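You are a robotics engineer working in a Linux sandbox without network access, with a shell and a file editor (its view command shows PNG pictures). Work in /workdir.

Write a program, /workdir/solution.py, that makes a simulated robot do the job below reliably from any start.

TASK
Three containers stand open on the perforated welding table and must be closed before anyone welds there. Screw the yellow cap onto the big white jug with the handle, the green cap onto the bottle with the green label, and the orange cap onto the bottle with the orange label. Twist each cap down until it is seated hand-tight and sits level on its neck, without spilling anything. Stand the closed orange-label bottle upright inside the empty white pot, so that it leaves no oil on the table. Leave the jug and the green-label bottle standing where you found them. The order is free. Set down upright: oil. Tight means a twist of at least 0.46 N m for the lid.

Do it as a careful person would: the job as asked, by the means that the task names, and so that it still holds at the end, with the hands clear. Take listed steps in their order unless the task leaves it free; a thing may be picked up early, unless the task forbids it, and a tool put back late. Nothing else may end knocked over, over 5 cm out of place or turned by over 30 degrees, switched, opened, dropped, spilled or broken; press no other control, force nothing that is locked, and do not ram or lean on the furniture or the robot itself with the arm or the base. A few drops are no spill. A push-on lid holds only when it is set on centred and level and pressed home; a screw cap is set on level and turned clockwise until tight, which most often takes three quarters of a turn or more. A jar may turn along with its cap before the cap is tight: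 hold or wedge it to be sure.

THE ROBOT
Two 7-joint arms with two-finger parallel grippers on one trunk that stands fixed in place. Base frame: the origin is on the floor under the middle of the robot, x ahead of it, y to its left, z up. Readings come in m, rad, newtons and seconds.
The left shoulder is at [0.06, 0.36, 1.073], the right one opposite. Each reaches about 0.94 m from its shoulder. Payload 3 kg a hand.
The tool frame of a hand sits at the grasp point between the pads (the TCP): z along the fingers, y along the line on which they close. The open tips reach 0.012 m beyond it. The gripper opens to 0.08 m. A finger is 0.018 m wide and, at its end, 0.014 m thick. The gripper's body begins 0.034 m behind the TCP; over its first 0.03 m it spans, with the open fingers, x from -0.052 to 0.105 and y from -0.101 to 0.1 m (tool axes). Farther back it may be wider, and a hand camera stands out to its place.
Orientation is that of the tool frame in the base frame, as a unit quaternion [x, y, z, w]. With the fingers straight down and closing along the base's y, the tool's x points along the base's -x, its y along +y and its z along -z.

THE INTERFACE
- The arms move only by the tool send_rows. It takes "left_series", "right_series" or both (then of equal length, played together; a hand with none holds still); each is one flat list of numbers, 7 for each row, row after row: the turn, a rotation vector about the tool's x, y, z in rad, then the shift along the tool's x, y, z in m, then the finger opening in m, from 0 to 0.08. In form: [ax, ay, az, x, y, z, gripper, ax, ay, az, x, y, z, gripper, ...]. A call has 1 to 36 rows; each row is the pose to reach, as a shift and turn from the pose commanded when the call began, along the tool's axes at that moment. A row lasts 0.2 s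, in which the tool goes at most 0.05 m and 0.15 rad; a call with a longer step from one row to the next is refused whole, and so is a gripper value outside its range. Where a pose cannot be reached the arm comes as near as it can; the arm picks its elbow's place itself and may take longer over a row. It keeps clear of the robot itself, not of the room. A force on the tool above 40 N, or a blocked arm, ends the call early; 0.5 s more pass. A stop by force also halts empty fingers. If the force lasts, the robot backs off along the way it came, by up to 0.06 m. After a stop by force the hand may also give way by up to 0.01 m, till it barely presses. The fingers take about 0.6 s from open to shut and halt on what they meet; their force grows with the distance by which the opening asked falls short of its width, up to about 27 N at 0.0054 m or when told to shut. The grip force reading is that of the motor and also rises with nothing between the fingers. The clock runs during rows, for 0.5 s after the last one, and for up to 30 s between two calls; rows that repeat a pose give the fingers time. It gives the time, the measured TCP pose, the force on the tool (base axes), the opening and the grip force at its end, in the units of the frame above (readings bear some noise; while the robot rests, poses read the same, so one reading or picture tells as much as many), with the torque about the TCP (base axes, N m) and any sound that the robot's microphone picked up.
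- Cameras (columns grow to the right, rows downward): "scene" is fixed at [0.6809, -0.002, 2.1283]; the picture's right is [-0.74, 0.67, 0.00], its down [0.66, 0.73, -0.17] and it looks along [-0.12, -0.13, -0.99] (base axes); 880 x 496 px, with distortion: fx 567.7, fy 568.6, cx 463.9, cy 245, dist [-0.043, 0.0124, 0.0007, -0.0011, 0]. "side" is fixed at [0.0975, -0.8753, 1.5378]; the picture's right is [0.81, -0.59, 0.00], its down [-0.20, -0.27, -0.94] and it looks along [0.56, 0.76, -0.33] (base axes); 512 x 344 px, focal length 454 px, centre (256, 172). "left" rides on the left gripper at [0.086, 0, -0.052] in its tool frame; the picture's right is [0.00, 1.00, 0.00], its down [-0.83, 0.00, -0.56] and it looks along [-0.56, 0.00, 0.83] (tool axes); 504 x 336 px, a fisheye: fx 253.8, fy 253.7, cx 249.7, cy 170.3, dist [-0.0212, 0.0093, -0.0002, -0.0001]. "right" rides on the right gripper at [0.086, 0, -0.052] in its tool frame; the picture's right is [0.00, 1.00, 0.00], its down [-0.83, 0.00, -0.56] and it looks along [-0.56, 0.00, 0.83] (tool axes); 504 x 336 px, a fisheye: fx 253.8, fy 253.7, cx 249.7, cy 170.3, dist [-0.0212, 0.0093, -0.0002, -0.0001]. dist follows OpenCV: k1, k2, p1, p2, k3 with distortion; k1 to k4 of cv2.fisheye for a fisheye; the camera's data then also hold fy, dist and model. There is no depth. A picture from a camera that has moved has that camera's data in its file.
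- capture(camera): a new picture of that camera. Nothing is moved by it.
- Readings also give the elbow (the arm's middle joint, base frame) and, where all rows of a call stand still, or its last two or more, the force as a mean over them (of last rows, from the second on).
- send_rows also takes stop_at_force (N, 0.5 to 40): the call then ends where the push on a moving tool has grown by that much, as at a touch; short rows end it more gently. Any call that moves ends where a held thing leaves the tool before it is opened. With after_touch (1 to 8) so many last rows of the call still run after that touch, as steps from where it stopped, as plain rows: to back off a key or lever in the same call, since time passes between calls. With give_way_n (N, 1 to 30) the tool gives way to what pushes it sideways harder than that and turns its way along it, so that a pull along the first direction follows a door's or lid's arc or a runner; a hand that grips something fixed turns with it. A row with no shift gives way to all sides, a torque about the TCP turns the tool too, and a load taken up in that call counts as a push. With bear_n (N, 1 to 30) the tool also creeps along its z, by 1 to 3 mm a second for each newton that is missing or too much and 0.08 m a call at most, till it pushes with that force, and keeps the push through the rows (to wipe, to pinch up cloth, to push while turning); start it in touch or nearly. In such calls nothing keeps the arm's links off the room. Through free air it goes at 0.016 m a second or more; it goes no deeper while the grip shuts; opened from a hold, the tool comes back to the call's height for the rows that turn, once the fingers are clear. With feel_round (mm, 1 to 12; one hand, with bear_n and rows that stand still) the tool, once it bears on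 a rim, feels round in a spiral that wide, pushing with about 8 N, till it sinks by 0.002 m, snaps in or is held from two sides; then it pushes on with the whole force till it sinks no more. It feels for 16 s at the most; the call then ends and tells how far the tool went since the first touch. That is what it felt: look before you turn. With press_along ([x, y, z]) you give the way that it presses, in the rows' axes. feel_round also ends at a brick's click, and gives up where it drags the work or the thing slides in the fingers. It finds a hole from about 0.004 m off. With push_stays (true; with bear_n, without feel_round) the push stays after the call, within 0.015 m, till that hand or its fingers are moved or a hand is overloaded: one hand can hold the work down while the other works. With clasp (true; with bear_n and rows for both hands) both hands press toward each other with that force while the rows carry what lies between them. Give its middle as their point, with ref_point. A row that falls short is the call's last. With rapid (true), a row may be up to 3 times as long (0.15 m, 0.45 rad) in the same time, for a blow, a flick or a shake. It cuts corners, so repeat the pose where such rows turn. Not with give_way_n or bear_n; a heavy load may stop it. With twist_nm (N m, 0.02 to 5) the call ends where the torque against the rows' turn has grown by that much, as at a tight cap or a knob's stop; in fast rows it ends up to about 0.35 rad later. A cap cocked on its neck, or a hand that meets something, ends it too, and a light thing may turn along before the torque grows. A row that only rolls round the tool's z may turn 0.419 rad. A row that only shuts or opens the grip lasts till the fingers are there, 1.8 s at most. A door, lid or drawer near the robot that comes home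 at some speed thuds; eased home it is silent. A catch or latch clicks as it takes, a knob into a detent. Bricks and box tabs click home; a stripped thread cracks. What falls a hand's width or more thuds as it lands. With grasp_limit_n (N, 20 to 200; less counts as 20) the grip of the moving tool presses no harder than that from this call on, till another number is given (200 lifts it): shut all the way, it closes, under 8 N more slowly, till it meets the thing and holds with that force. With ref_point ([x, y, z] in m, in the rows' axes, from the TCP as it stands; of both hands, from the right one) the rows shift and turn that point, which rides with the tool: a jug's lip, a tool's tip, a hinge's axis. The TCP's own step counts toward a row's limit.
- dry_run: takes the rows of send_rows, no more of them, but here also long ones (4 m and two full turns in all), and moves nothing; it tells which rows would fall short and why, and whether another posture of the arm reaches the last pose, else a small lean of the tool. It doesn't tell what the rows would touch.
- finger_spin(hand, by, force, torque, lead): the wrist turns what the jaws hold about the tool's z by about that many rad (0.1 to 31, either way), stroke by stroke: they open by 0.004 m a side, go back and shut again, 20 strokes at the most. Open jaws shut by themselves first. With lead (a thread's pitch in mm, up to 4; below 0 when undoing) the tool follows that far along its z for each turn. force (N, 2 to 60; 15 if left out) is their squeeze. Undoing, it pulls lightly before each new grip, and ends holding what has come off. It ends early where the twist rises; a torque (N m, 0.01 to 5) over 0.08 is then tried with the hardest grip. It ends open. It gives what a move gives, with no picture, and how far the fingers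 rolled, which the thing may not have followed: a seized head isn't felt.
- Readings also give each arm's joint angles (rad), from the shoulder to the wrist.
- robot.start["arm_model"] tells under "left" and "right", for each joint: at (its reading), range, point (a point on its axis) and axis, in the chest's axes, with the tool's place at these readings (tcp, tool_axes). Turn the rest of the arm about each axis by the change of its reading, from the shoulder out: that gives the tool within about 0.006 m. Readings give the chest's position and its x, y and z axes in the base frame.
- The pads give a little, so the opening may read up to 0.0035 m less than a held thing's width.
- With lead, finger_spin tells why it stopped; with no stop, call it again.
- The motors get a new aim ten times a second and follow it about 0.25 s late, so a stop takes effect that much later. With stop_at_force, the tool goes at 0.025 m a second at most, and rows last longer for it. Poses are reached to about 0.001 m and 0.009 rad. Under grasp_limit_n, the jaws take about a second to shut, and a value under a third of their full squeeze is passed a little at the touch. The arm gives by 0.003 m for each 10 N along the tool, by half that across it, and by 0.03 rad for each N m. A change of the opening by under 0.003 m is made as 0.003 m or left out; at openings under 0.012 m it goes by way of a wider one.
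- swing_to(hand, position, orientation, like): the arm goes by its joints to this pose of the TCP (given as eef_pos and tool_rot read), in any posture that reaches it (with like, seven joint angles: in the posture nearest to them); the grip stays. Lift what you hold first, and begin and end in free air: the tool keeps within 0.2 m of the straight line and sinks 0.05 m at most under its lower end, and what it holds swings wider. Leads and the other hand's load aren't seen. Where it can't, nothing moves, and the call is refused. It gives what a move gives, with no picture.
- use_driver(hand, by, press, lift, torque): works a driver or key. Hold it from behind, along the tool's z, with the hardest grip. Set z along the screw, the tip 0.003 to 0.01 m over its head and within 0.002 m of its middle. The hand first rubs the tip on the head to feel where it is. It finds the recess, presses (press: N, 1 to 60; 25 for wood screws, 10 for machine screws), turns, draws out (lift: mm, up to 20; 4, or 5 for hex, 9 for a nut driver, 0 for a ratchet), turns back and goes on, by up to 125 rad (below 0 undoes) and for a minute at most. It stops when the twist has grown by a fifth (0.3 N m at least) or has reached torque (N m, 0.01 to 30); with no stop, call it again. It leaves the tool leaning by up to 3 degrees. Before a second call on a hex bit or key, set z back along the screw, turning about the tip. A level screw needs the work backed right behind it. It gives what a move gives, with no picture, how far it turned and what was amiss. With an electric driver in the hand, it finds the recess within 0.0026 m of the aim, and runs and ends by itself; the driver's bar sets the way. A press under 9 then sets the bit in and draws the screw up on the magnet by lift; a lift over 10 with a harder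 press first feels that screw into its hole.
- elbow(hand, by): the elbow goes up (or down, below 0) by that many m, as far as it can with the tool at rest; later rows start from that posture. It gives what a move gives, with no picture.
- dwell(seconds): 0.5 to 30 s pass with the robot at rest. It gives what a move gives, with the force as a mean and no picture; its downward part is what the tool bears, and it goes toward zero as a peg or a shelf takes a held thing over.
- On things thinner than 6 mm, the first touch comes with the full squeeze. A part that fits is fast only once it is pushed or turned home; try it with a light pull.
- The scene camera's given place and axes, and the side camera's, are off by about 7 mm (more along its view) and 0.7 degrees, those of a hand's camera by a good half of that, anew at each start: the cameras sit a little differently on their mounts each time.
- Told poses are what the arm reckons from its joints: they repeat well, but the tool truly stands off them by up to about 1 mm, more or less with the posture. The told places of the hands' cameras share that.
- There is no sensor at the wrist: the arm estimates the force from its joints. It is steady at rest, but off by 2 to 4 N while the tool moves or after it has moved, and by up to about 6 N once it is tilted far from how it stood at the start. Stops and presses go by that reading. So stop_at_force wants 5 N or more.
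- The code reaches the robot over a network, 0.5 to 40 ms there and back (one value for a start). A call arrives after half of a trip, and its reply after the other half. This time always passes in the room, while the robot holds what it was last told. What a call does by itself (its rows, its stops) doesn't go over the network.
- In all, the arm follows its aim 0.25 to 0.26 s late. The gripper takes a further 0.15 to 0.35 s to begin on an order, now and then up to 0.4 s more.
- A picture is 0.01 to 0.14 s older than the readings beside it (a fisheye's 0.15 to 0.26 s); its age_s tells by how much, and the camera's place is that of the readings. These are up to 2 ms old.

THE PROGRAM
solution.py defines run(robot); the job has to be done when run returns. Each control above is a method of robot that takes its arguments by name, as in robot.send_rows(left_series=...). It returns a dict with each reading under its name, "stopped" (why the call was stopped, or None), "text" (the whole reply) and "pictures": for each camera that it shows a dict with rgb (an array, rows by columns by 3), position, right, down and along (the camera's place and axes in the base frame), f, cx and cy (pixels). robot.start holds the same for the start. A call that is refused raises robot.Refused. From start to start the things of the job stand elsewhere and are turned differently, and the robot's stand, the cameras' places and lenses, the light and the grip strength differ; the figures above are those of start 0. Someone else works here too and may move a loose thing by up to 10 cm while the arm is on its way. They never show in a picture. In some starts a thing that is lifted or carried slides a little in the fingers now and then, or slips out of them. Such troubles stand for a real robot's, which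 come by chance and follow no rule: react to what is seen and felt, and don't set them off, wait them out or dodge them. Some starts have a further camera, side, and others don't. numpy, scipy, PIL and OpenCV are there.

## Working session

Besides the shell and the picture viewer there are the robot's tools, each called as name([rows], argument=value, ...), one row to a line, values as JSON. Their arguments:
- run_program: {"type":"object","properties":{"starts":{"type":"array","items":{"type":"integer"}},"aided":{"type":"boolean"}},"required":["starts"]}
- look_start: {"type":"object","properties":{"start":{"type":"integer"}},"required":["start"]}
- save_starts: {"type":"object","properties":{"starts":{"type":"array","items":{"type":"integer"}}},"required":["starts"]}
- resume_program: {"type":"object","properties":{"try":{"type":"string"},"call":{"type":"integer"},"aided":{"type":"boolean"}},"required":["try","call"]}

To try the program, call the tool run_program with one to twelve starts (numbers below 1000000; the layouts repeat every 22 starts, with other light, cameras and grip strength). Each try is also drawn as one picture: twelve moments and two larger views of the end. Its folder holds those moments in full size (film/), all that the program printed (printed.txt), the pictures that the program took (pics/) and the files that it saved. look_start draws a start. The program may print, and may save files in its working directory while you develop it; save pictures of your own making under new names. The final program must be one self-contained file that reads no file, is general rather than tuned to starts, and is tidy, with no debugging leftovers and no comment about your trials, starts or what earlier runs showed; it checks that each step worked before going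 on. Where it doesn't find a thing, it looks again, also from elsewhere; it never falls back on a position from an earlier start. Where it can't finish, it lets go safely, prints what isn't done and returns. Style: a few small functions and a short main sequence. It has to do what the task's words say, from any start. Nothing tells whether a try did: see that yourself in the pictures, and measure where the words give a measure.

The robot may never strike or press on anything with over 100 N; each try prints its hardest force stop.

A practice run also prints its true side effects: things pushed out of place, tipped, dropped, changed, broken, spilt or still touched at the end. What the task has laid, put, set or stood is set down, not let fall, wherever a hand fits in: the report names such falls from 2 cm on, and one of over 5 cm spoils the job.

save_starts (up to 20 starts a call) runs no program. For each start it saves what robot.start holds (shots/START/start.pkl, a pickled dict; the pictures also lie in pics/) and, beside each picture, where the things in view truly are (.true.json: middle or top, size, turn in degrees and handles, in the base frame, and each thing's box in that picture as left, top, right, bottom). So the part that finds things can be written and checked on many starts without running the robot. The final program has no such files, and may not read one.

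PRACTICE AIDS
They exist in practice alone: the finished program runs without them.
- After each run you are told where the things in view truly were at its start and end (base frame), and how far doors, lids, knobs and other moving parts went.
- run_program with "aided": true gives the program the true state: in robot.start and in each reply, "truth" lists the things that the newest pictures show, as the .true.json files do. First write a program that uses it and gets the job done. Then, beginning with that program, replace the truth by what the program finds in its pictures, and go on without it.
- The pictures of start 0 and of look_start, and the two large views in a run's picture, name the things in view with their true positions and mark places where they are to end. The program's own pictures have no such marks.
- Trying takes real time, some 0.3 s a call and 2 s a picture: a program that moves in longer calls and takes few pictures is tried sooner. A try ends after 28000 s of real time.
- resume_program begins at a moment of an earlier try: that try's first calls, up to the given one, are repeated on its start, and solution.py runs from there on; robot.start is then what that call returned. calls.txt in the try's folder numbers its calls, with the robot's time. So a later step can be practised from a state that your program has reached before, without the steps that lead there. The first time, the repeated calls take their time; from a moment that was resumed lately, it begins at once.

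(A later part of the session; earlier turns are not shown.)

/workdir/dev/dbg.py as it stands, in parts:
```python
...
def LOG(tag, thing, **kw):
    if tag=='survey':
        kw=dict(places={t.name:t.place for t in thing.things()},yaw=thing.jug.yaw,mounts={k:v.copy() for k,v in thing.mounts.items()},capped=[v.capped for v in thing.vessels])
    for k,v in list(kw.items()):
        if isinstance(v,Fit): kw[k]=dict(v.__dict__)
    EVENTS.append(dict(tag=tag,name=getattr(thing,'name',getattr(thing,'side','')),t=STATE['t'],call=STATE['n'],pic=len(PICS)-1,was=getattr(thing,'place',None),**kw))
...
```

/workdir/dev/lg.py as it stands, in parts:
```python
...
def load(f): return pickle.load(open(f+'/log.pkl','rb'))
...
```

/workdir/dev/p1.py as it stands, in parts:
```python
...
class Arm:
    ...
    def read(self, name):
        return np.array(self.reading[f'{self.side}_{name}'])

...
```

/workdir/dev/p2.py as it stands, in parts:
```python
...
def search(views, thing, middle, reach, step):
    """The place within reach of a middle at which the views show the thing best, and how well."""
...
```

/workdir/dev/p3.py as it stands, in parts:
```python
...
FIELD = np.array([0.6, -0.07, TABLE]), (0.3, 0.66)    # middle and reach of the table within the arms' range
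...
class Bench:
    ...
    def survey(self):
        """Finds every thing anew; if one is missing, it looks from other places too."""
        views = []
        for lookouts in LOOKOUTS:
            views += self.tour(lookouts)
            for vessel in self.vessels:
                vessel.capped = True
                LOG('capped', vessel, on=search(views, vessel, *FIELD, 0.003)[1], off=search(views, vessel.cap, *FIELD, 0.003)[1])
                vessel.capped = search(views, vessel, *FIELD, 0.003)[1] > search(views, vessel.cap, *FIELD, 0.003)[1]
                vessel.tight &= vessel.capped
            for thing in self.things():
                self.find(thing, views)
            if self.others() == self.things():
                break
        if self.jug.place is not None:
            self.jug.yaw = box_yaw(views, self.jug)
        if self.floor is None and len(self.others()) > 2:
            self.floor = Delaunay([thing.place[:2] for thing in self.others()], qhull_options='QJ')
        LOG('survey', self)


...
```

```bash
cd /workdir/dev; for s in 138 141 152 156 158; do python3 rep.py "039_start$s" survey capped find fetch stop lowered | cut -c1-260; done
```

```text
== 039_start138 staged yellow cap [ 0.591 -0.239] -> [0.658 0.092] | Setback: the yellow cap did not come down all the way | staged orange-label bottle [ 0.727 -0.091] -> [ 0.666 -0.089] | staged green-label bottle [0.759 0.07 ] -> [0.59  0.077] | Setback: the
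  41 c30 p8 survey   jug 0.28/0.75 oil 0.34/0.77 cool 0.22/0.75 |yellowC 0.75 8 |orangeC 0.95 9 |greenC 0.93 9 |pot 0.65 7 |cool 0.32 2 |oil 0.50 5 |jug 0.53 3 yaw 44
  41 c56 p8 fetch yellowC {'arm': 'right', 'pose': [20.0, 0.0]}
  80 c68 p9 lowered yellowC high 16.2 0 
 135 c108 p18 survey   jug 0.30/0.86 oil 0.33/0.96 cool 0.21/0.93 |yellowC 0.86 8 |orangeC 0.96 9 |greenC 0.93 9 |pot 0.63 7 |cool 0.35 2 |oil 0.53 5 |jug 0.53 3 yaw 44
 135 c112 p18 fetch oil {'arm': 'right', 'pose': [30.0, 0.0]}
 158 c124 p19 lowered oil high -0.5 0 
 165 c137 p19 fetch orangeC {'arm': 'right', 'pose': [30.0, 24.0]}
 189 c153 p21 lowered orangeC high 0.2 [ 0.5 -0.0] [0.9 1.4 0.3]
 306 c256 p23 fetch oil {'arm': 'left', 'pose': [-20.0, 18.0]}
 331 c269 p24 lowered oil high -0.3 0 
 372 c304 p33 survey   jug 0.31/0.86 oil 0.85/0.55 cool 0.21/0.93 |yellowC 0.86 8 |greenC 0.93 9 |pot 0.58 7 |cool 0.34 2 |oil 0.85 6 |jug 0.53 3 yaw 44
 372 c308 p33 fetch cool {'arm': 'left', 'pose': [-30.0, 12.0]}
 396 c320 p34 lowered cool high 6.1 0 
 404 c334 p34 fetch greenC {'arm': 'right', 'pose': [90.0, 24.0]}
 424 c350 p36 lowered greenC high 9.7 [0.4 0.3] [-0.4 -0.1 -0.6]
 432 c358 p37 lowered greenC high 2.5 [-0.2 -0.4] [-0.2 -0.3  0.2]
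 588 c489 p48 survey   jug 0.32/0.86 oil 0.85/0.55 cool 0.90/0.12 |yellowC 0.86 8 |pot 0.53 6 |cool 0.90 7 |oil 0.85 6 |jug 0.53 3 yaw 42
 588 c492 p48 fetch yellowC {'arm': 'right', 'pose': [-20.0, 0.0]}
 609 c501 p49 stop  {'why': 'stopped in row 3 (right hand): the held thing left the tool; the commanded pose is now the measured one', 'pos': [0.5926, -0.3266, 1.2714], 'force': [0.6, -0.5, -0.2], 'sound': ''}
 682 c559 p67 survey   jug 0.16/0.16 oil 0.84/0.55 cool 0.90/0.12 |pot 0.54 6 |cool 0.90 7 |oil 0.84 6 |jug 0.16 0 jug 0.16/0.16 oil 0.84/0.57 cool 0.91/0.14 |yellowC 0.16 1 |pot 0.55 12 |cool 0.91 13 |oil 0.85 12 |jug 0.54 5 yaw 42
 763 c615 p85 survey   jug 0.18/0.16 oil 0.85/0.55 cool 0.89/0.12 |pot 0.55 6 |cool 0.89 7 |oil 0.85 6 |jug 0.18 0 jug 0.17/0.16 oil 0.85/0.57 cool 0.91/0.14 |pot 0.55 13 |cool 0.91 13 |oil 0.85 12 |jug 0.17 0 yaw 42
 843 c671 p103 survey   jug 0.17/0.16 oil 0.85/0.55 cool 0.88/0.11 |pot 0.55 6 |cool 0.88 7 |oil 0.85 6 |jug 0.17 0 jug 0.17/0.16 oil 0.84/0.57 cool 0.90/0.14 |pot 0.55 12 |cool 0.90 13 |oil 0.84 12 |jug 0.17 0 yaw 42
 924 c727 p121 survey   jug 0.18/0.17 oil 0.85/0.56 cool 0.90/0.12 |pot 0.55 7 |cool 0.90 7 |oil 0.85 6 |jug 0.18 0 jug 0.17/0.16 oil 0.85/0.57 cool 0.91/0.14 |pot 0.55 13 |cool 0.91 13 |oil 0.85 11 |jug 0.17 0 yaw 42
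== 039_start141 staged yellow cap [ 0.59 -0.24] -> [ 0.784 -0.197] | Setback: the right arm did not get through: stopped in row 4 (right hand): the held thing left the tool; the commanded pose is now the measured one | staged orange-label bottle [ 0.818 -0.092
  41 c31 p8 survey   jug 0.29/0.78 oil 0.34/0.84 cool 0.19/0.86 |yellowC 0.78 8 |orangeC 0.93 9 |greenC 0.93 9 |pot 0.60 5 |cool 0.38 2 |oil 0.46 3 |jug 0.51 3 yaw 164
  41 c59 p8 fetch yellowC {'arm': 'right', 'pose': [40.0, 0.0]}
  80 c71 p9 lowered yellowC high 0.0 0 
  88 c80 p9 fetch yellowC {'arm': 'right', 'pose': [30.0, 0.0]}
 104 c90 p10 stop  {'why': 'stopped in row 4 (right hand): the held thing left the tool; the commanded pose is now the measured one', 'pos': [0.7095, -0.4997, 1.2717], 'force': [-0.4, -0.6, -0.8], 'sound': ''}
 181 c148 p28 survey   jug 0.16/0.13 oil 0.34/0.91 cool 0.21/0.93 |orangeC 0.91 9 |greenC 0.93 9 |pot 0.60 5 |cool 0.37 2 |oil 0.46 3 |jug 0.16 0 jug 0.18/0.13 oil 0.41/0.93 cool 0.23/0.95 |orangeC 0.93 18 |greenC 0.95 16 |pot 0.64 11 |cool 0.39 5 |oil 0.47 6 
 181 c150 p28 fetch oil {'arm': 'right', 'pose': [30.0, 24.0]}
 211 c162 p29 lowered oil high -0.3 0 
 219 c175 p29 fetch orangeC {'arm': 'right', 'pose': [30.0, 24.0]}
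 240 c191 p31 lowered orangeC high 0.6 [0.0 0.2] [-0.2  0.0  0.4]
 364 c294 p33 fetch oil {'arm': 'left', 'pose': [-10.0, 18.0]}
 389 c307 p34 lowered oil high 0.6 0 
 470 c369 p52 survey   jug 0.17/0.14 oil 0.86/0.57 cool 0.21/0.93 |greenC 0.93 9 |pot 0.53 6 |cool 0.37 2 |oil 0.86 4 |jug 0.17 0 jug 0.18/0.14 oil 0.82/0.59 cool 0.23/0.95 |greenC 0.95 16 |pot 0.55 12 |cool 0.38 5 |oil 0.82 8 |jug 0.17 0 yaw 164
 470 c373 p52 fetch cool {'arm': 'left', 'pose': [-40.0, 12.0]}
 496 c385 p53 lowered cool high -2.6 0 
 505 c401 p53 fetch greenC {'arm': 'left', 'pose': [-30.0, 24.0]}
 526 c417 p55 lowered greenC high -0.7 [-0.8 -0.6] [-1.1  0.0  0.4]
 714 c573 p75 survey   jug 0.16/0.14 oil 0.86/0.57 cool 0.92/0.10 |pot 0.55 5 |cool 0.92 5 |oil 0.86 4 |jug 0.16 0 jug 0.17/0.14 oil 0.82/0.59 cool 0.93/0.11 |pot 0.56 11 |cool 0.93 9 |oil 0.82 8 |jug 0.17 0 yaw 164
 794 c629 p93 survey   jug 0.17/0.13 oil 0.86/0.57 cool 0.92/0.10 |pot 0.55 5 |cool 0.92 5 |oil 0.86 4 |jug 0.17 0 jug 0.17/0.14 oil 0.81/0.59 cool 0.93/0.11 |pot 0.57 11 |cool 0.93 9 |oil 0.81 8 |jug 0.17 0 yaw 164
 877 c685 p111 survey   jug 0.16/0.13 oil 0.86/0.57 cool 0.92/0.10 |pot 0.54 5 |cool 0.92 5 |oil 0.86 4 |jug 0.16 0 jug 0.17/0.14 oil 0.82/0.59 cool 0.93/0.12 |pot 0.56 11 |cool 0.93 9 |oil 0.82 8 |jug 0.17 0 yaw 164
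 959 c741 p129 survey   jug 0.16/0.14 oil 0.86/0.56 cool 0.92/0.10 |pot 0.55 5 |cool 0.92 5 |oil 0.86 4 |jug 0.16 0 jug 0.17/0.14 oil 0.82/0.58 cool 0.93/0.12 |pot 0.57 11 |cool 0.93 9 |oil 0.82 8 |jug 0.17 0 yaw 164
1039 c797 p147 survey   jug 0.16/0.12 oil 0.86/0.57 cool 0.92/0.11 |pot 0.54 5 |cool 0.92 5 |oil 0.86 4 |jug 0.16 0 jug 0.18/0.13 oil 0.82/0.59 cool 0.93/0.12 |pot 0.56 11 |cool 0.93 9 |oil 0.82 8 |jug 0.18 0 yaw 164
== 039_start152 staged yellow cap [ 0.44 -0.14] -> [ 0.567 -0.193] | staged orange-label bottle [ 0.619 -0.008] -> [ 0.516 -0.049] | Setback: the right arm did not get through: stopped in row 1 (right hand): the held thing left the tool; the commanded pose is 
  41 c31 p8 survey   jug 0.19/0.96 oil 0.23/0.93 cool 0.20/0.81 |yellowC 0.96 9 |orangeC 0.96 9 |greenC 0.84 9 |pot 0.58 4 |cool 0.31 2 |oil 0.51 5 |jug 0.50 4 yaw 136
  41 c50 p8 fetch yellowC {'arm': 'left', 'pose': [-70.0, 0.0]}
  75 c62 p9 lowered yellowC high -1.1 0 
  84 c71 p9 fetch yellowC {'arm': 'right', 'pose': [30.0, -24.0]}
 104 c87 p11 lowered yellowC high -0.2 [-0.2  0.4] [-1.8  1.0  0.5]
 228 c203 p21 survey   jug 0.93/0.18 oil 0.24/0.96 cool 0.19/0.84 |orangeC 0.96 9 |greenC 0.84 9 |pot 0.58 4 |cool 0.34 2 |oil 0.51 5 |jug 0.93 4 yaw 116
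 228 c207 p21 fetch oil {'arm': 'right', 'pose': [40.0, 0.0]}
 244 c215 p22 stop  {'why': 'stopped in row 1 (right hand): the held thing left the tool; the commanded pose is now the measured one', 'pos': [0.6185, -0.0076, 1.1443], 'force': [0.6, -1.1, 0.1], 'sound': ''}
 246 c217 p22 stop  {'why': 'stopped in row 1 (right hand): the held thing left the tool; the commanded pose is now the measured one', 'pos': [0.3604, 0.3298, 1.4], 'force': [-1.3, -0.6, 1.6], 'sound': ''}
 288 c248 p31 survey   jug 0.93/0.19 oil 0.24/0.96 cool 0.19/0.84 |orangeC 0.96 9 |greenC 0.84 9 |pot 0.56 4 |cool 0.33 2 |oil 0.50 5 |jug 0.93 4 yaw 116
 288 c252 p31 fetch cool {'arm': 'left', 'pose': [-20.0, 0.0]}
 310 c264 p32 lowered cool high -0.3 0 
 317 c277 p32 fetch greenC {'arm': 'right', 'pose': [110.0, 24.0]}
 337 c293 p34 lowered greenC high 9.6 [-0.6  0.7] [-0.2  0.3 -0.7]
 343 c301 p35 lowered greenC high 9.7 [-0.0  0.1] [0.9 0.3 0.1]
 350 c309 p36 lowered greenC high 9.4 [0.5 0.0] [ 0.5 -0.4  0.4]
 357 c317 p37 lowered greenC high 0.2 [ 0.0 -0.4] [-0.9  0.1 -0.4]
 504 c446 p48 survey   jug 0.93/0.18 oil 0.23/0.96 cool 0.88/0.22 |orangeC 0.96 9 |pot 0.58 4 |cool 0.88 3 |oil 0.51 5 |jug 0.93 4 yaw 116
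 572 c495 p58 survey   jug 0.93/0.18 oil 0.24/0.96 cool 0.89/0.22 |orangeC 0.96 9 |pot 0.59 4 |cool 0.89 3 |oil 0.50 5 |jug 0.93 4 yaw 138
 572 c505 p58 fetch orangeC {'arm': 'right', 'pose': [40.0, 0.0]}
 597 c521 p60 lowered orangeC high 3.9 [0.6 0.6] [ 2.3  0.1 -0.1]
 604 c529 p61 lowered orangeC high 0.1 [ 0.1 -0.1] [ 1.4 -0.3  1.9]
 719 c630 p63 fetch oil {'arm': 'left', 'pose': [0.0, 18.0]}
 743 c643 p64 lowered oil high -0.7 0 
 785 c679 p73 survey   jug 0.93/0.19 oil 0.92/0.58 cool 0.89/0.22 |pot 0.61 4 |cool 0.89 3 |oil 0.92 4 |jug 0.93 4 yaw 138
== 039_start156 staged yellow cap [ 0.54  -0.292] -> [ 0.637 -0.351] | staged orange-label bottle [ 0.715 -0.215] -> [ 0.617 -0.201] | Setback: the right arm did not get through: stopped in row 2 (right hand): the held thing left the tool; the commanded pose i
  41 c30 p8 survey   jug 0.29/0.77 oil 0.30/0.68 cool 0.16/0.67 |yellowC 0.77 8 |orangeC 0.95 9 |greenC 0.95 9 |pot 0.59 8 |cool 0.37 5 |oil 0.49 5 |jug 0.54 4 yaw 0
  41 c41 p8 fetch yellowC {'arm': 'right', 'pose': [50.0, -12.0]}
  70 c53 p9 lowered yellowC high 0.5 0 
  78 c62 p9 fetch yellowC {'arm': 'right', 'pose': [50.0, -12.0]}
 102 c78 p11 lowered yellowC high 0.5 [0.3 0.0] [ 1.9 -1.1  0.1]
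 234 c199 p21 survey   jug 0.82/0.30 oil 0.32/0.96 cool 0.15/0.95 |orangeC 0.96 9 |greenC 0.95 9 |pot 0.61 8 |cool 0.36 5 |oil 0.49 5 |jug 0.82 3 yaw 156
 234 c203 p21 fetch oil {'arm': 'right', 'pose': [20.0, 0.0]}
 252 c212 p22 stop  {'why': 'stopped in row 2 (right hand): the held thing left the tool; the commanded pose is now the measured one', 'pos': [0.6511, -0.1951, 1.1448], 'force': [-0.8, -0.5, 0.7], 'sound': ''}
 296 c245 p31 survey   jug 0.76/0.31 oil 0.31/0.96 cool 0.15/0.95 |orangeC 0.96 9 |greenC 0.95 9 |pot 0.60 8 |cool 0.38 5 |oil 0.54 6 |jug 0.76 3 yaw 156
 296 c249 p31 fetch cool {'arm': 'right', 'pose': [30.0, 0.0]}
 314 c257 p32 stop  {'why': 'stopped in row 1 (right hand): the held thing left the tool; the commanded pose is now the measured one', 'pos': [0.6489, -0.0508, 1.1644], 'force': [0.4, 0.5, 0.8], 'sound': ''}
 316 c259 p32 stop  {'why': 'stopped in row 1 (right hand): the held thing left the tool; the commanded pose is now the measured one', 'pos': [0.3599, 0.3297, 1.3998], 'force': [1.3, 0.7, 2.1], 'sound': ''}
 356 c290 p41 survey   jug 0.82/0.31 oil 0.31/0.96 cool 0.15/0.94 |orangeC 0.96 9 |greenC 0.94 9 |pot 0.61 8 |cool 0.37 5 |oil 0.55 6 |jug 0.82 3 yaw 156
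 425 c338 p51 survey   jug 0.81/0.29 oil 0.32/0.96 cool 0.16/0.94 |orangeC 0.96 9 |greenC 0.94 9 |pot 0.61 8 |cool 0.38 5 |oil 0.55 6 |jug 0.81 3 yaw 2
 425 c364 p51 fetch oil {'arm': 'right', 'pose': [20.0, 0.0]}
 454 c376 p52 lowered oil high -0.8 0 
 461 c383 p52 fetch orangeC {'arm': 'right', 'pose': [20.0, 0.0]}
 481 c399 p54 lowered orangeC high -0.1 [-0.4  0.7] [-0.5  0.1  1.4]
 598 c499 p56 fetch oil {'arm': 'right', 'pose': [40.0, 18.0]}
 622 c512 p57 lowered oil high 0.1 0 
 671 c550 p66 survey   jug 0.76/0.31 oil 0.85/0.57 cool 0.14/0.94 |greenC 0.94 9 |pot 0.54 8 |cool 0.39 5 |oil 0.85 7 |jug 0.76 3 yaw 0
 671 c560 p66 fetch greenC {'arm': 'right', 'pose': [40.0, 0.0]}
 698 c576 p68 lowered greenC high 9.5 [0.3 0.3] [-1.1 -1.5  1.0]
 706 c584 p69 lowered greenC high 0.1 [-0.5  0.1] [0.7 0.0 1.8]
 859 c713 p80 survey   jug 0.81/0.31 oil 0.85/0.57 cool 0.93/0.24 |pot 0.55 8 |cool 0.93 5 |oil 0.85 7 |jug 0.81 3 yaw 2
== 039_start158 staged yellow cap [ 0.489 -0.19 ] -> [0.574 0.077] | staged orange-label bottle [ 0.653 -0.135] -> [ 0.566 -0.1  ] | Setback: the right arm did not get through: stopped in row 1 (right hand): the held thing left the tool; the commanded pose is 
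  40 c31 p8 survey   jug 0.31/0.91 oil 0.28/0.88 cool 0.23/0.86 |yellowC 0.91 9 |orangeC 0.96 9 |greenC 0.95 9 |pot 0.64 8 |cool 0.26 5 |oil 0.50 7 |jug 0.53 4 yaw 150
  40 c49 p8 fetch yellowC {'arm': 'left', 'pose': [-30.0, 0.0]}
  73 c61 p9 lowered yellowC high -1.1 0 
  81 c70 p9 fetch yellowC {'arm': 'right', 'pose': [-50.0, -12.0]}
 102 c86 p11 lowered yellowC high 15.9 [ 0.6 -0.5] [-1.9  0.5 -1.2]
 108 c94 p12 lowered yellowC high 15.8 [ 0.7 -0.2] [-0.6  0.1  0.1]
 115 c102 p13 lowered yellowC high 15.9 [ 0.3 -0.6] [0.8 1.6 1.4]
 122 c110 p14 lowered yellowC high 0.0 [ 0.5 -0.6] [-0.9 -1.2  0.2]
 240 c222 p24 survey   jug 0.93/0.18 oil 0.27/0.96 cool 0.29/0.95 |orangeC 0.96 9 |greenC 0.95 9 |pot 0.63 8 |cool 0.27 5 |oil 0.50 7 |jug 0.93 4 yaw 140
 240 c226 p24 fetch oil {'arm': 'right', 'pose': [30.0, 0.0]}
 259 c236 p25 stop  {'why': 'stopped in row 1 (right hand): the held thing left the tool; the commanded pose is now the measured one', 'pos': [0.586, -0.1014, 1.1443], 'force': [-0.8, -1.7, -1.0], 'sound': ''}
 301 c269 p34 survey   jug 0.93/0.17 oil 0.26/0.96 cool 0.28/0.95 |orangeC 0.96 9 |greenC 0.95 9 |pot 0.64 8 |cool 0.25 5 |oil 0.53 7 |jug 0.93 4 yaw 140
 301 c273 p34 fetch cool {'arm': 'left', 'pose': [-30.0, 0.0]}
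 324 c285 p35 lowered cool high 2.2 0 
 332 c353 p35 fetch cool {'arm': 'left', 'pose': [-40.0, 0.0]}
 359 c365 p36 lowered cool high -0.1 0 
 366 c373 p36 fetch greenC {'arm': 'right', 'pose': [40.0, 0.0]}
 386 c389 p38 lowered greenC high -0.1 [ 0.5 -0.7] [-0.6 -1.0 -0.3]
 495 c488 p40 fetch cool {'arm': 'left', 'pose': [-30.0, 18.0]}
 511 c500 p41 lowered cool high -0.9 0 
 555 c536 p50 survey   jug 0.93/0.18 oil 0.25/0.96 cool 0.89/0.22 |orangeC 0.96 9 |pot 0.60 8 |cool 0.89 7 |oil 0.52 7 |jug 0.93 4 yaw 140
 555 c546 p50 fetch orangeC {'arm': 'right', 'pose': [20.0, 0.0]}
 581 c562 p52 lowered orangeC high 0.0 [0.7 0.0] [-2.3 -0.8  0.5]
 696 c666 p54 fetch oil {'arm': 'left', 'pose': [-20.0, 18.0]}
 721 c679 p55 lowered oil high 0.1 0 
 767 c716 p64 survey   jug 0.93/0.17 oil 0.87/0.57 cool 0.89/0.18 |pot 0.54 8 |cool 0.89 7 |oil 0.88 7 |jug 0.93 4 yaw 140
```

View /workdir/runs/039_start141/film.png

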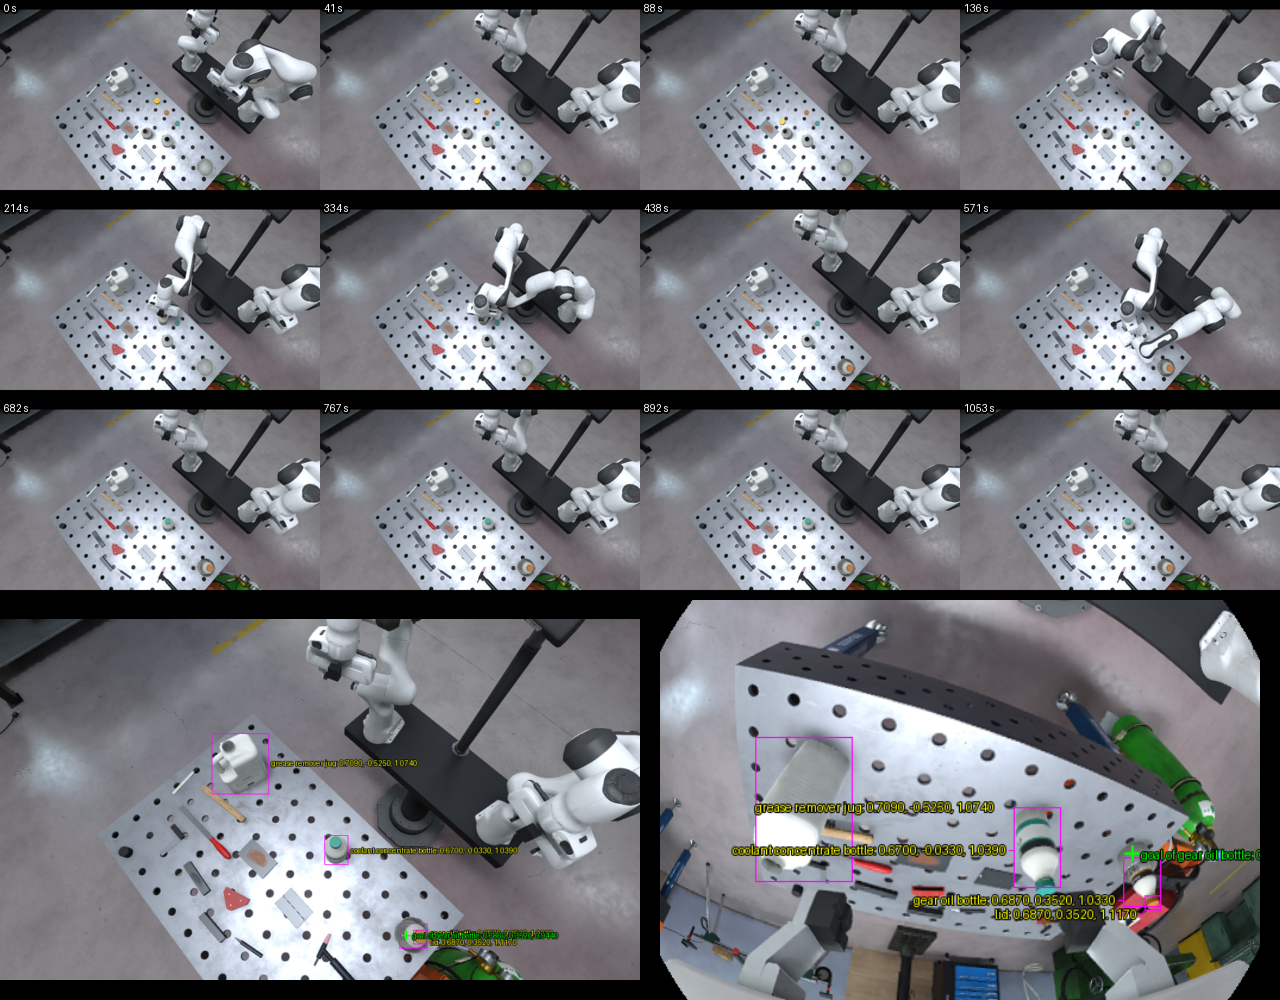

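```bash
cd /workdir/dev; cat > a10.py <<'E'
import pickle,glob,numpy as np,collections
n=collections.Counter(); 
for f in sorted(glob.glob('/workdir/runs/0[23]*_start*/log.pkl')):
    try: D=pickle.load(open(f,'rb'))
    except Exception: continue
    if 'events' not in D: continue
    last=None; name=f.split('/')[-2]
    for e in D['events']:
        if e['tag']=='fetch': last=e; n[name[:3],e['name'][:9]]+=1
        if e['tag']=='stop' and e['why'] and 'left the tool' in e['why'] and last:
            print(name,last['name'],last['arm'],np.round(last['pose']),'from',np.round(last['was'][:2],3),'at',e['pos'],e['why'][:20],'t',round(e['t']-last['t']),'call',e['call']); last=None
        if e['tag']=='lowered' and 'bottle' in e['name'] and 0.003<e['high']<0.05: print('   high',name,e['name'],round(e['high']*1000,1))
tot=collections.Counter()
for (r,k),v in n.items(): tot[k]+=v
print(tot)
E
python3 a10.py; grep -l "left the tool" /workdir/runs/*/printed.txt | wc -l; sed -n '208,222p' /workdir/runs/039_start152/calls.txt | cut -c1-260
```

```text
029_start108 green cap right [70.  0.] from [0.45  0.099] at [0.3845, -0.2076, 1.369] stopped in row 9 (ri t 18 call 126
038_start133 yellow cap right [-40.  24.] from [ 0.64  -0.141] at [0.6406, -0.1421, 1.2168] stopped in row 7 (ri t 19 call 529
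   high 038_start135 green-label bottle 5.9
   high 038_start138 green-label bottle 13.3
   high 039_start138 green-label bottle 6.1
039_start138 yellow cap right [-20.   0.] from [ 0.591 -0.24 ] at [0.5926, -0.3266, 1.2714] stopped in row 3 (ri t 21 call 501
039_start141 yellow cap right [30.  0.] from [ 0.784 -0.197] at [0.7095, -0.4997, 1.2717] stopped in row 4 (ri t 16 call 90
039_start152 orange-label bottle right [40.  0.] from [ 0.619 -0.008] at [0.6185, -0.0076, 1.1443] stopped in row 1 (ri t 17 call 215
039_start156 orange-label bottle right [20.  0.] from [ 0.715 -0.215] at [0.6511, -0.1951, 1.1448] stopped in row 2 (ri t 18 call 212
039_start156 green-label bottle right [30.  0.] from [ 0.648 -0.051] at [0.6489, -0.0508, 1.1644] stopped in row 1 (ri t 18 call 257
039_start158 orange-label bottle right [30.  0.] from [ 0.653 -0.135] at [0.586, -0.1014, 1.1443] stopped in row 1 (ri t 19 call 236
Counter({'yellow ca': 122, 'orange ca': 121, 'orange-la': 101, 'green cap': 92, 'green-lab': 42})
9
208 237.0 s send_rows
209 238.1 s send_rows
210 239.1 s dwell
211 239.1 s capture
212 240.1 s send_rows
213 241.7 s send_rows
214 243.3 s send_rows
215 244.4 s send_rows
216 245.4 s dwell
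217 245.9 s send_rows
218 246.9 s dwell
219 248.1 s send_rows
220 249.4 s send_rows
221 252.1 s send_rows
222 252.1 s capture
```

```bash
cd /workdir/dev; python3 - <<'E'
p=open('p3.py').read()
old=p[p.index("                vessel.capped = True\n                LOG('capped'"):p.index("                vessel.tight &= vessel.capped")]
new='''                on, off = (search(views, thing, *FIELD, 0.003)[1] for thing in (replace(vessel, capped=True), vessel.cap))
                LOG('capped', vessel, on=on, off=off)
                vessel.capped = on > max(off, 0.55)
'''
open('p3.py','w').write(p.replace(old,new))
E
cat > a11.py <<'E'
import pickle,glob,numpy as np,sys
on=[];
for f in sorted(glob.glob('/workdir/runs/'+sys.argv[1]+'/log.pkl')):
    D=pickle.load(open(f,'rb')); who=None; last={}
    for e in D['events']:
        if e['tag']=='sight': who=e['name']
        if e['tag']=='stroke': last[who]=e
        if e['tag']=='capped': on.append((round(float(e['on']),2),round(float(e['off']),2)))
    print(f.split('/')[-2],' | '.join(f"{k[:3]} g{e['grip']:.0f} "+' '.join('%.0f'%(100*x) for x in e['twists'][-5:])+' >%.0f'%(100*e['last']) for k,e in last.items()))
on=np.array(on); c=on[:,0]>0.55; print('capped: on min',on[c,0].min(),'off max',on[c,1].max(),'| open: on max',on[~c,0].max())
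E
python3 a11.py '03[89]_start*'
```

```text
038_start132 jug g34 41 39 59 57 67 >23 | ora g34 28 47 44 73 59 >45 | gre g34 34 36 56 58 64 >46
038_start133 ora g35 46 42 60 53 71 >83 | gre g34 45 51 51 61 66 >51
038_start134 ora g42 21 33 45 57 75 >79 | jug g42 46 46 51 43 81 >23 | gre g42 15 27 60 47 57 >55
038_start135 ora g31 34 46 54 64 72 >67 | jug g31 31 43 61 56 70 >57 | gre g31 41 48 47 56 67 >76
038_start136 ora g35 13 18 57 56 63 >91 | jug g35 47 46 50 64 83 >41 | gre g36 38 49 51 56 67 >46
038_start137 ora g34 46 41 51 56 76 >83 | jug g35 41 53 42 64 64 >47 | gre g34 42 50 52 63 67 >50
038_start138 ora g28 41 46 59 60 84 >85 | jug g28 32 37 47 60 70 >2
038_start139 ora g45 22 33 40 60 70 >90 | jug g45 47 34 50 75 72 >41 | gre g44 32 44 60 60 70 >140
038_start140 jug g36 40 33 52 57 57 >66 | ora g36 44 58 46 58 64 >80 | gre g36 21 44 53 52 66 >109
038_start141 ora g44 32 40 56 59 64 >77 | jug g44 40 16 57 55 58 >27 | gre g43 36 50 50 51 69 >104
038_start142 jug g38 38 51 53 59 53 >23 | ora g38 39 49 53 62 72 >85 | gre g38 32 43 59 57 68 >53
038_start147 ora g39 45 38 51 62 70 >77 | jug g39 33 41 54 61 64 >57 | gre g39 37 48 50 59 63 >70
039_start133 ora g35 45 50 51 61 69 >67 | gre g35 21 28 63 57 65 >70 | jug g35 51 47 63 53 52 >19
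039_start135 jug g31 31 49 56 57 66 >38 | ora g31 17 41 49 48 73 >50 | gre g31 32 37 56 54 56 >32
039_start138 ora g28 39 33 51 71 76 >54 | gre g28 23 44 58 43 67 >44
039_start141 ora g44 40 42 50 57 62 >91 | gre g44 22 38 47 53 72 >99
039_start150 jug g33 34 32 60 64 68 >22 | ora g33 29 45 48 52 69 >87 | gre g33 38 44 51 62 65 >76
039_start151 jug g33 34 43 48 56 65 >47 | ora g32 9 29 46 54 68 >66 | gre g32 30 30 44 68 72 >48
039_start152 jug g28 60 19 55 32 29 >29 | gre g26 40 40 65 51 58 >60 | ora g27 41 51 64 47 59 >42
039_start153 jug g34 17 41 46 48 74 >73 | ora g35 -3 17 60 50 77 >42 | gre g34 54 57 48 51 63 >63
039_start154 jug g33 34 46 57 52 66 >27 | ora g32 22 39 59 53 57 >67 | gre g32 36 38 52 50 69 >81
039_start156 jug g35 52 45 14 51 42 >54 | ora g35 15 37 67 55 56 >84 | gre g35 43 27 43 61 71 >67
039_start158 jug g29 27 43 55 66 63 >21 | gre g28 48 52 53 57 70 >52 | ora g28 40 39 63 52 89 >83
039_start159 jug g31 28 42 48 61 64 >38 | ora g31 -5 19 50 54 66 >69 | gre g30 38 38 45 64 62 >63
capped: on min 0.58 off max 0.6 | open: on max 0.5
```

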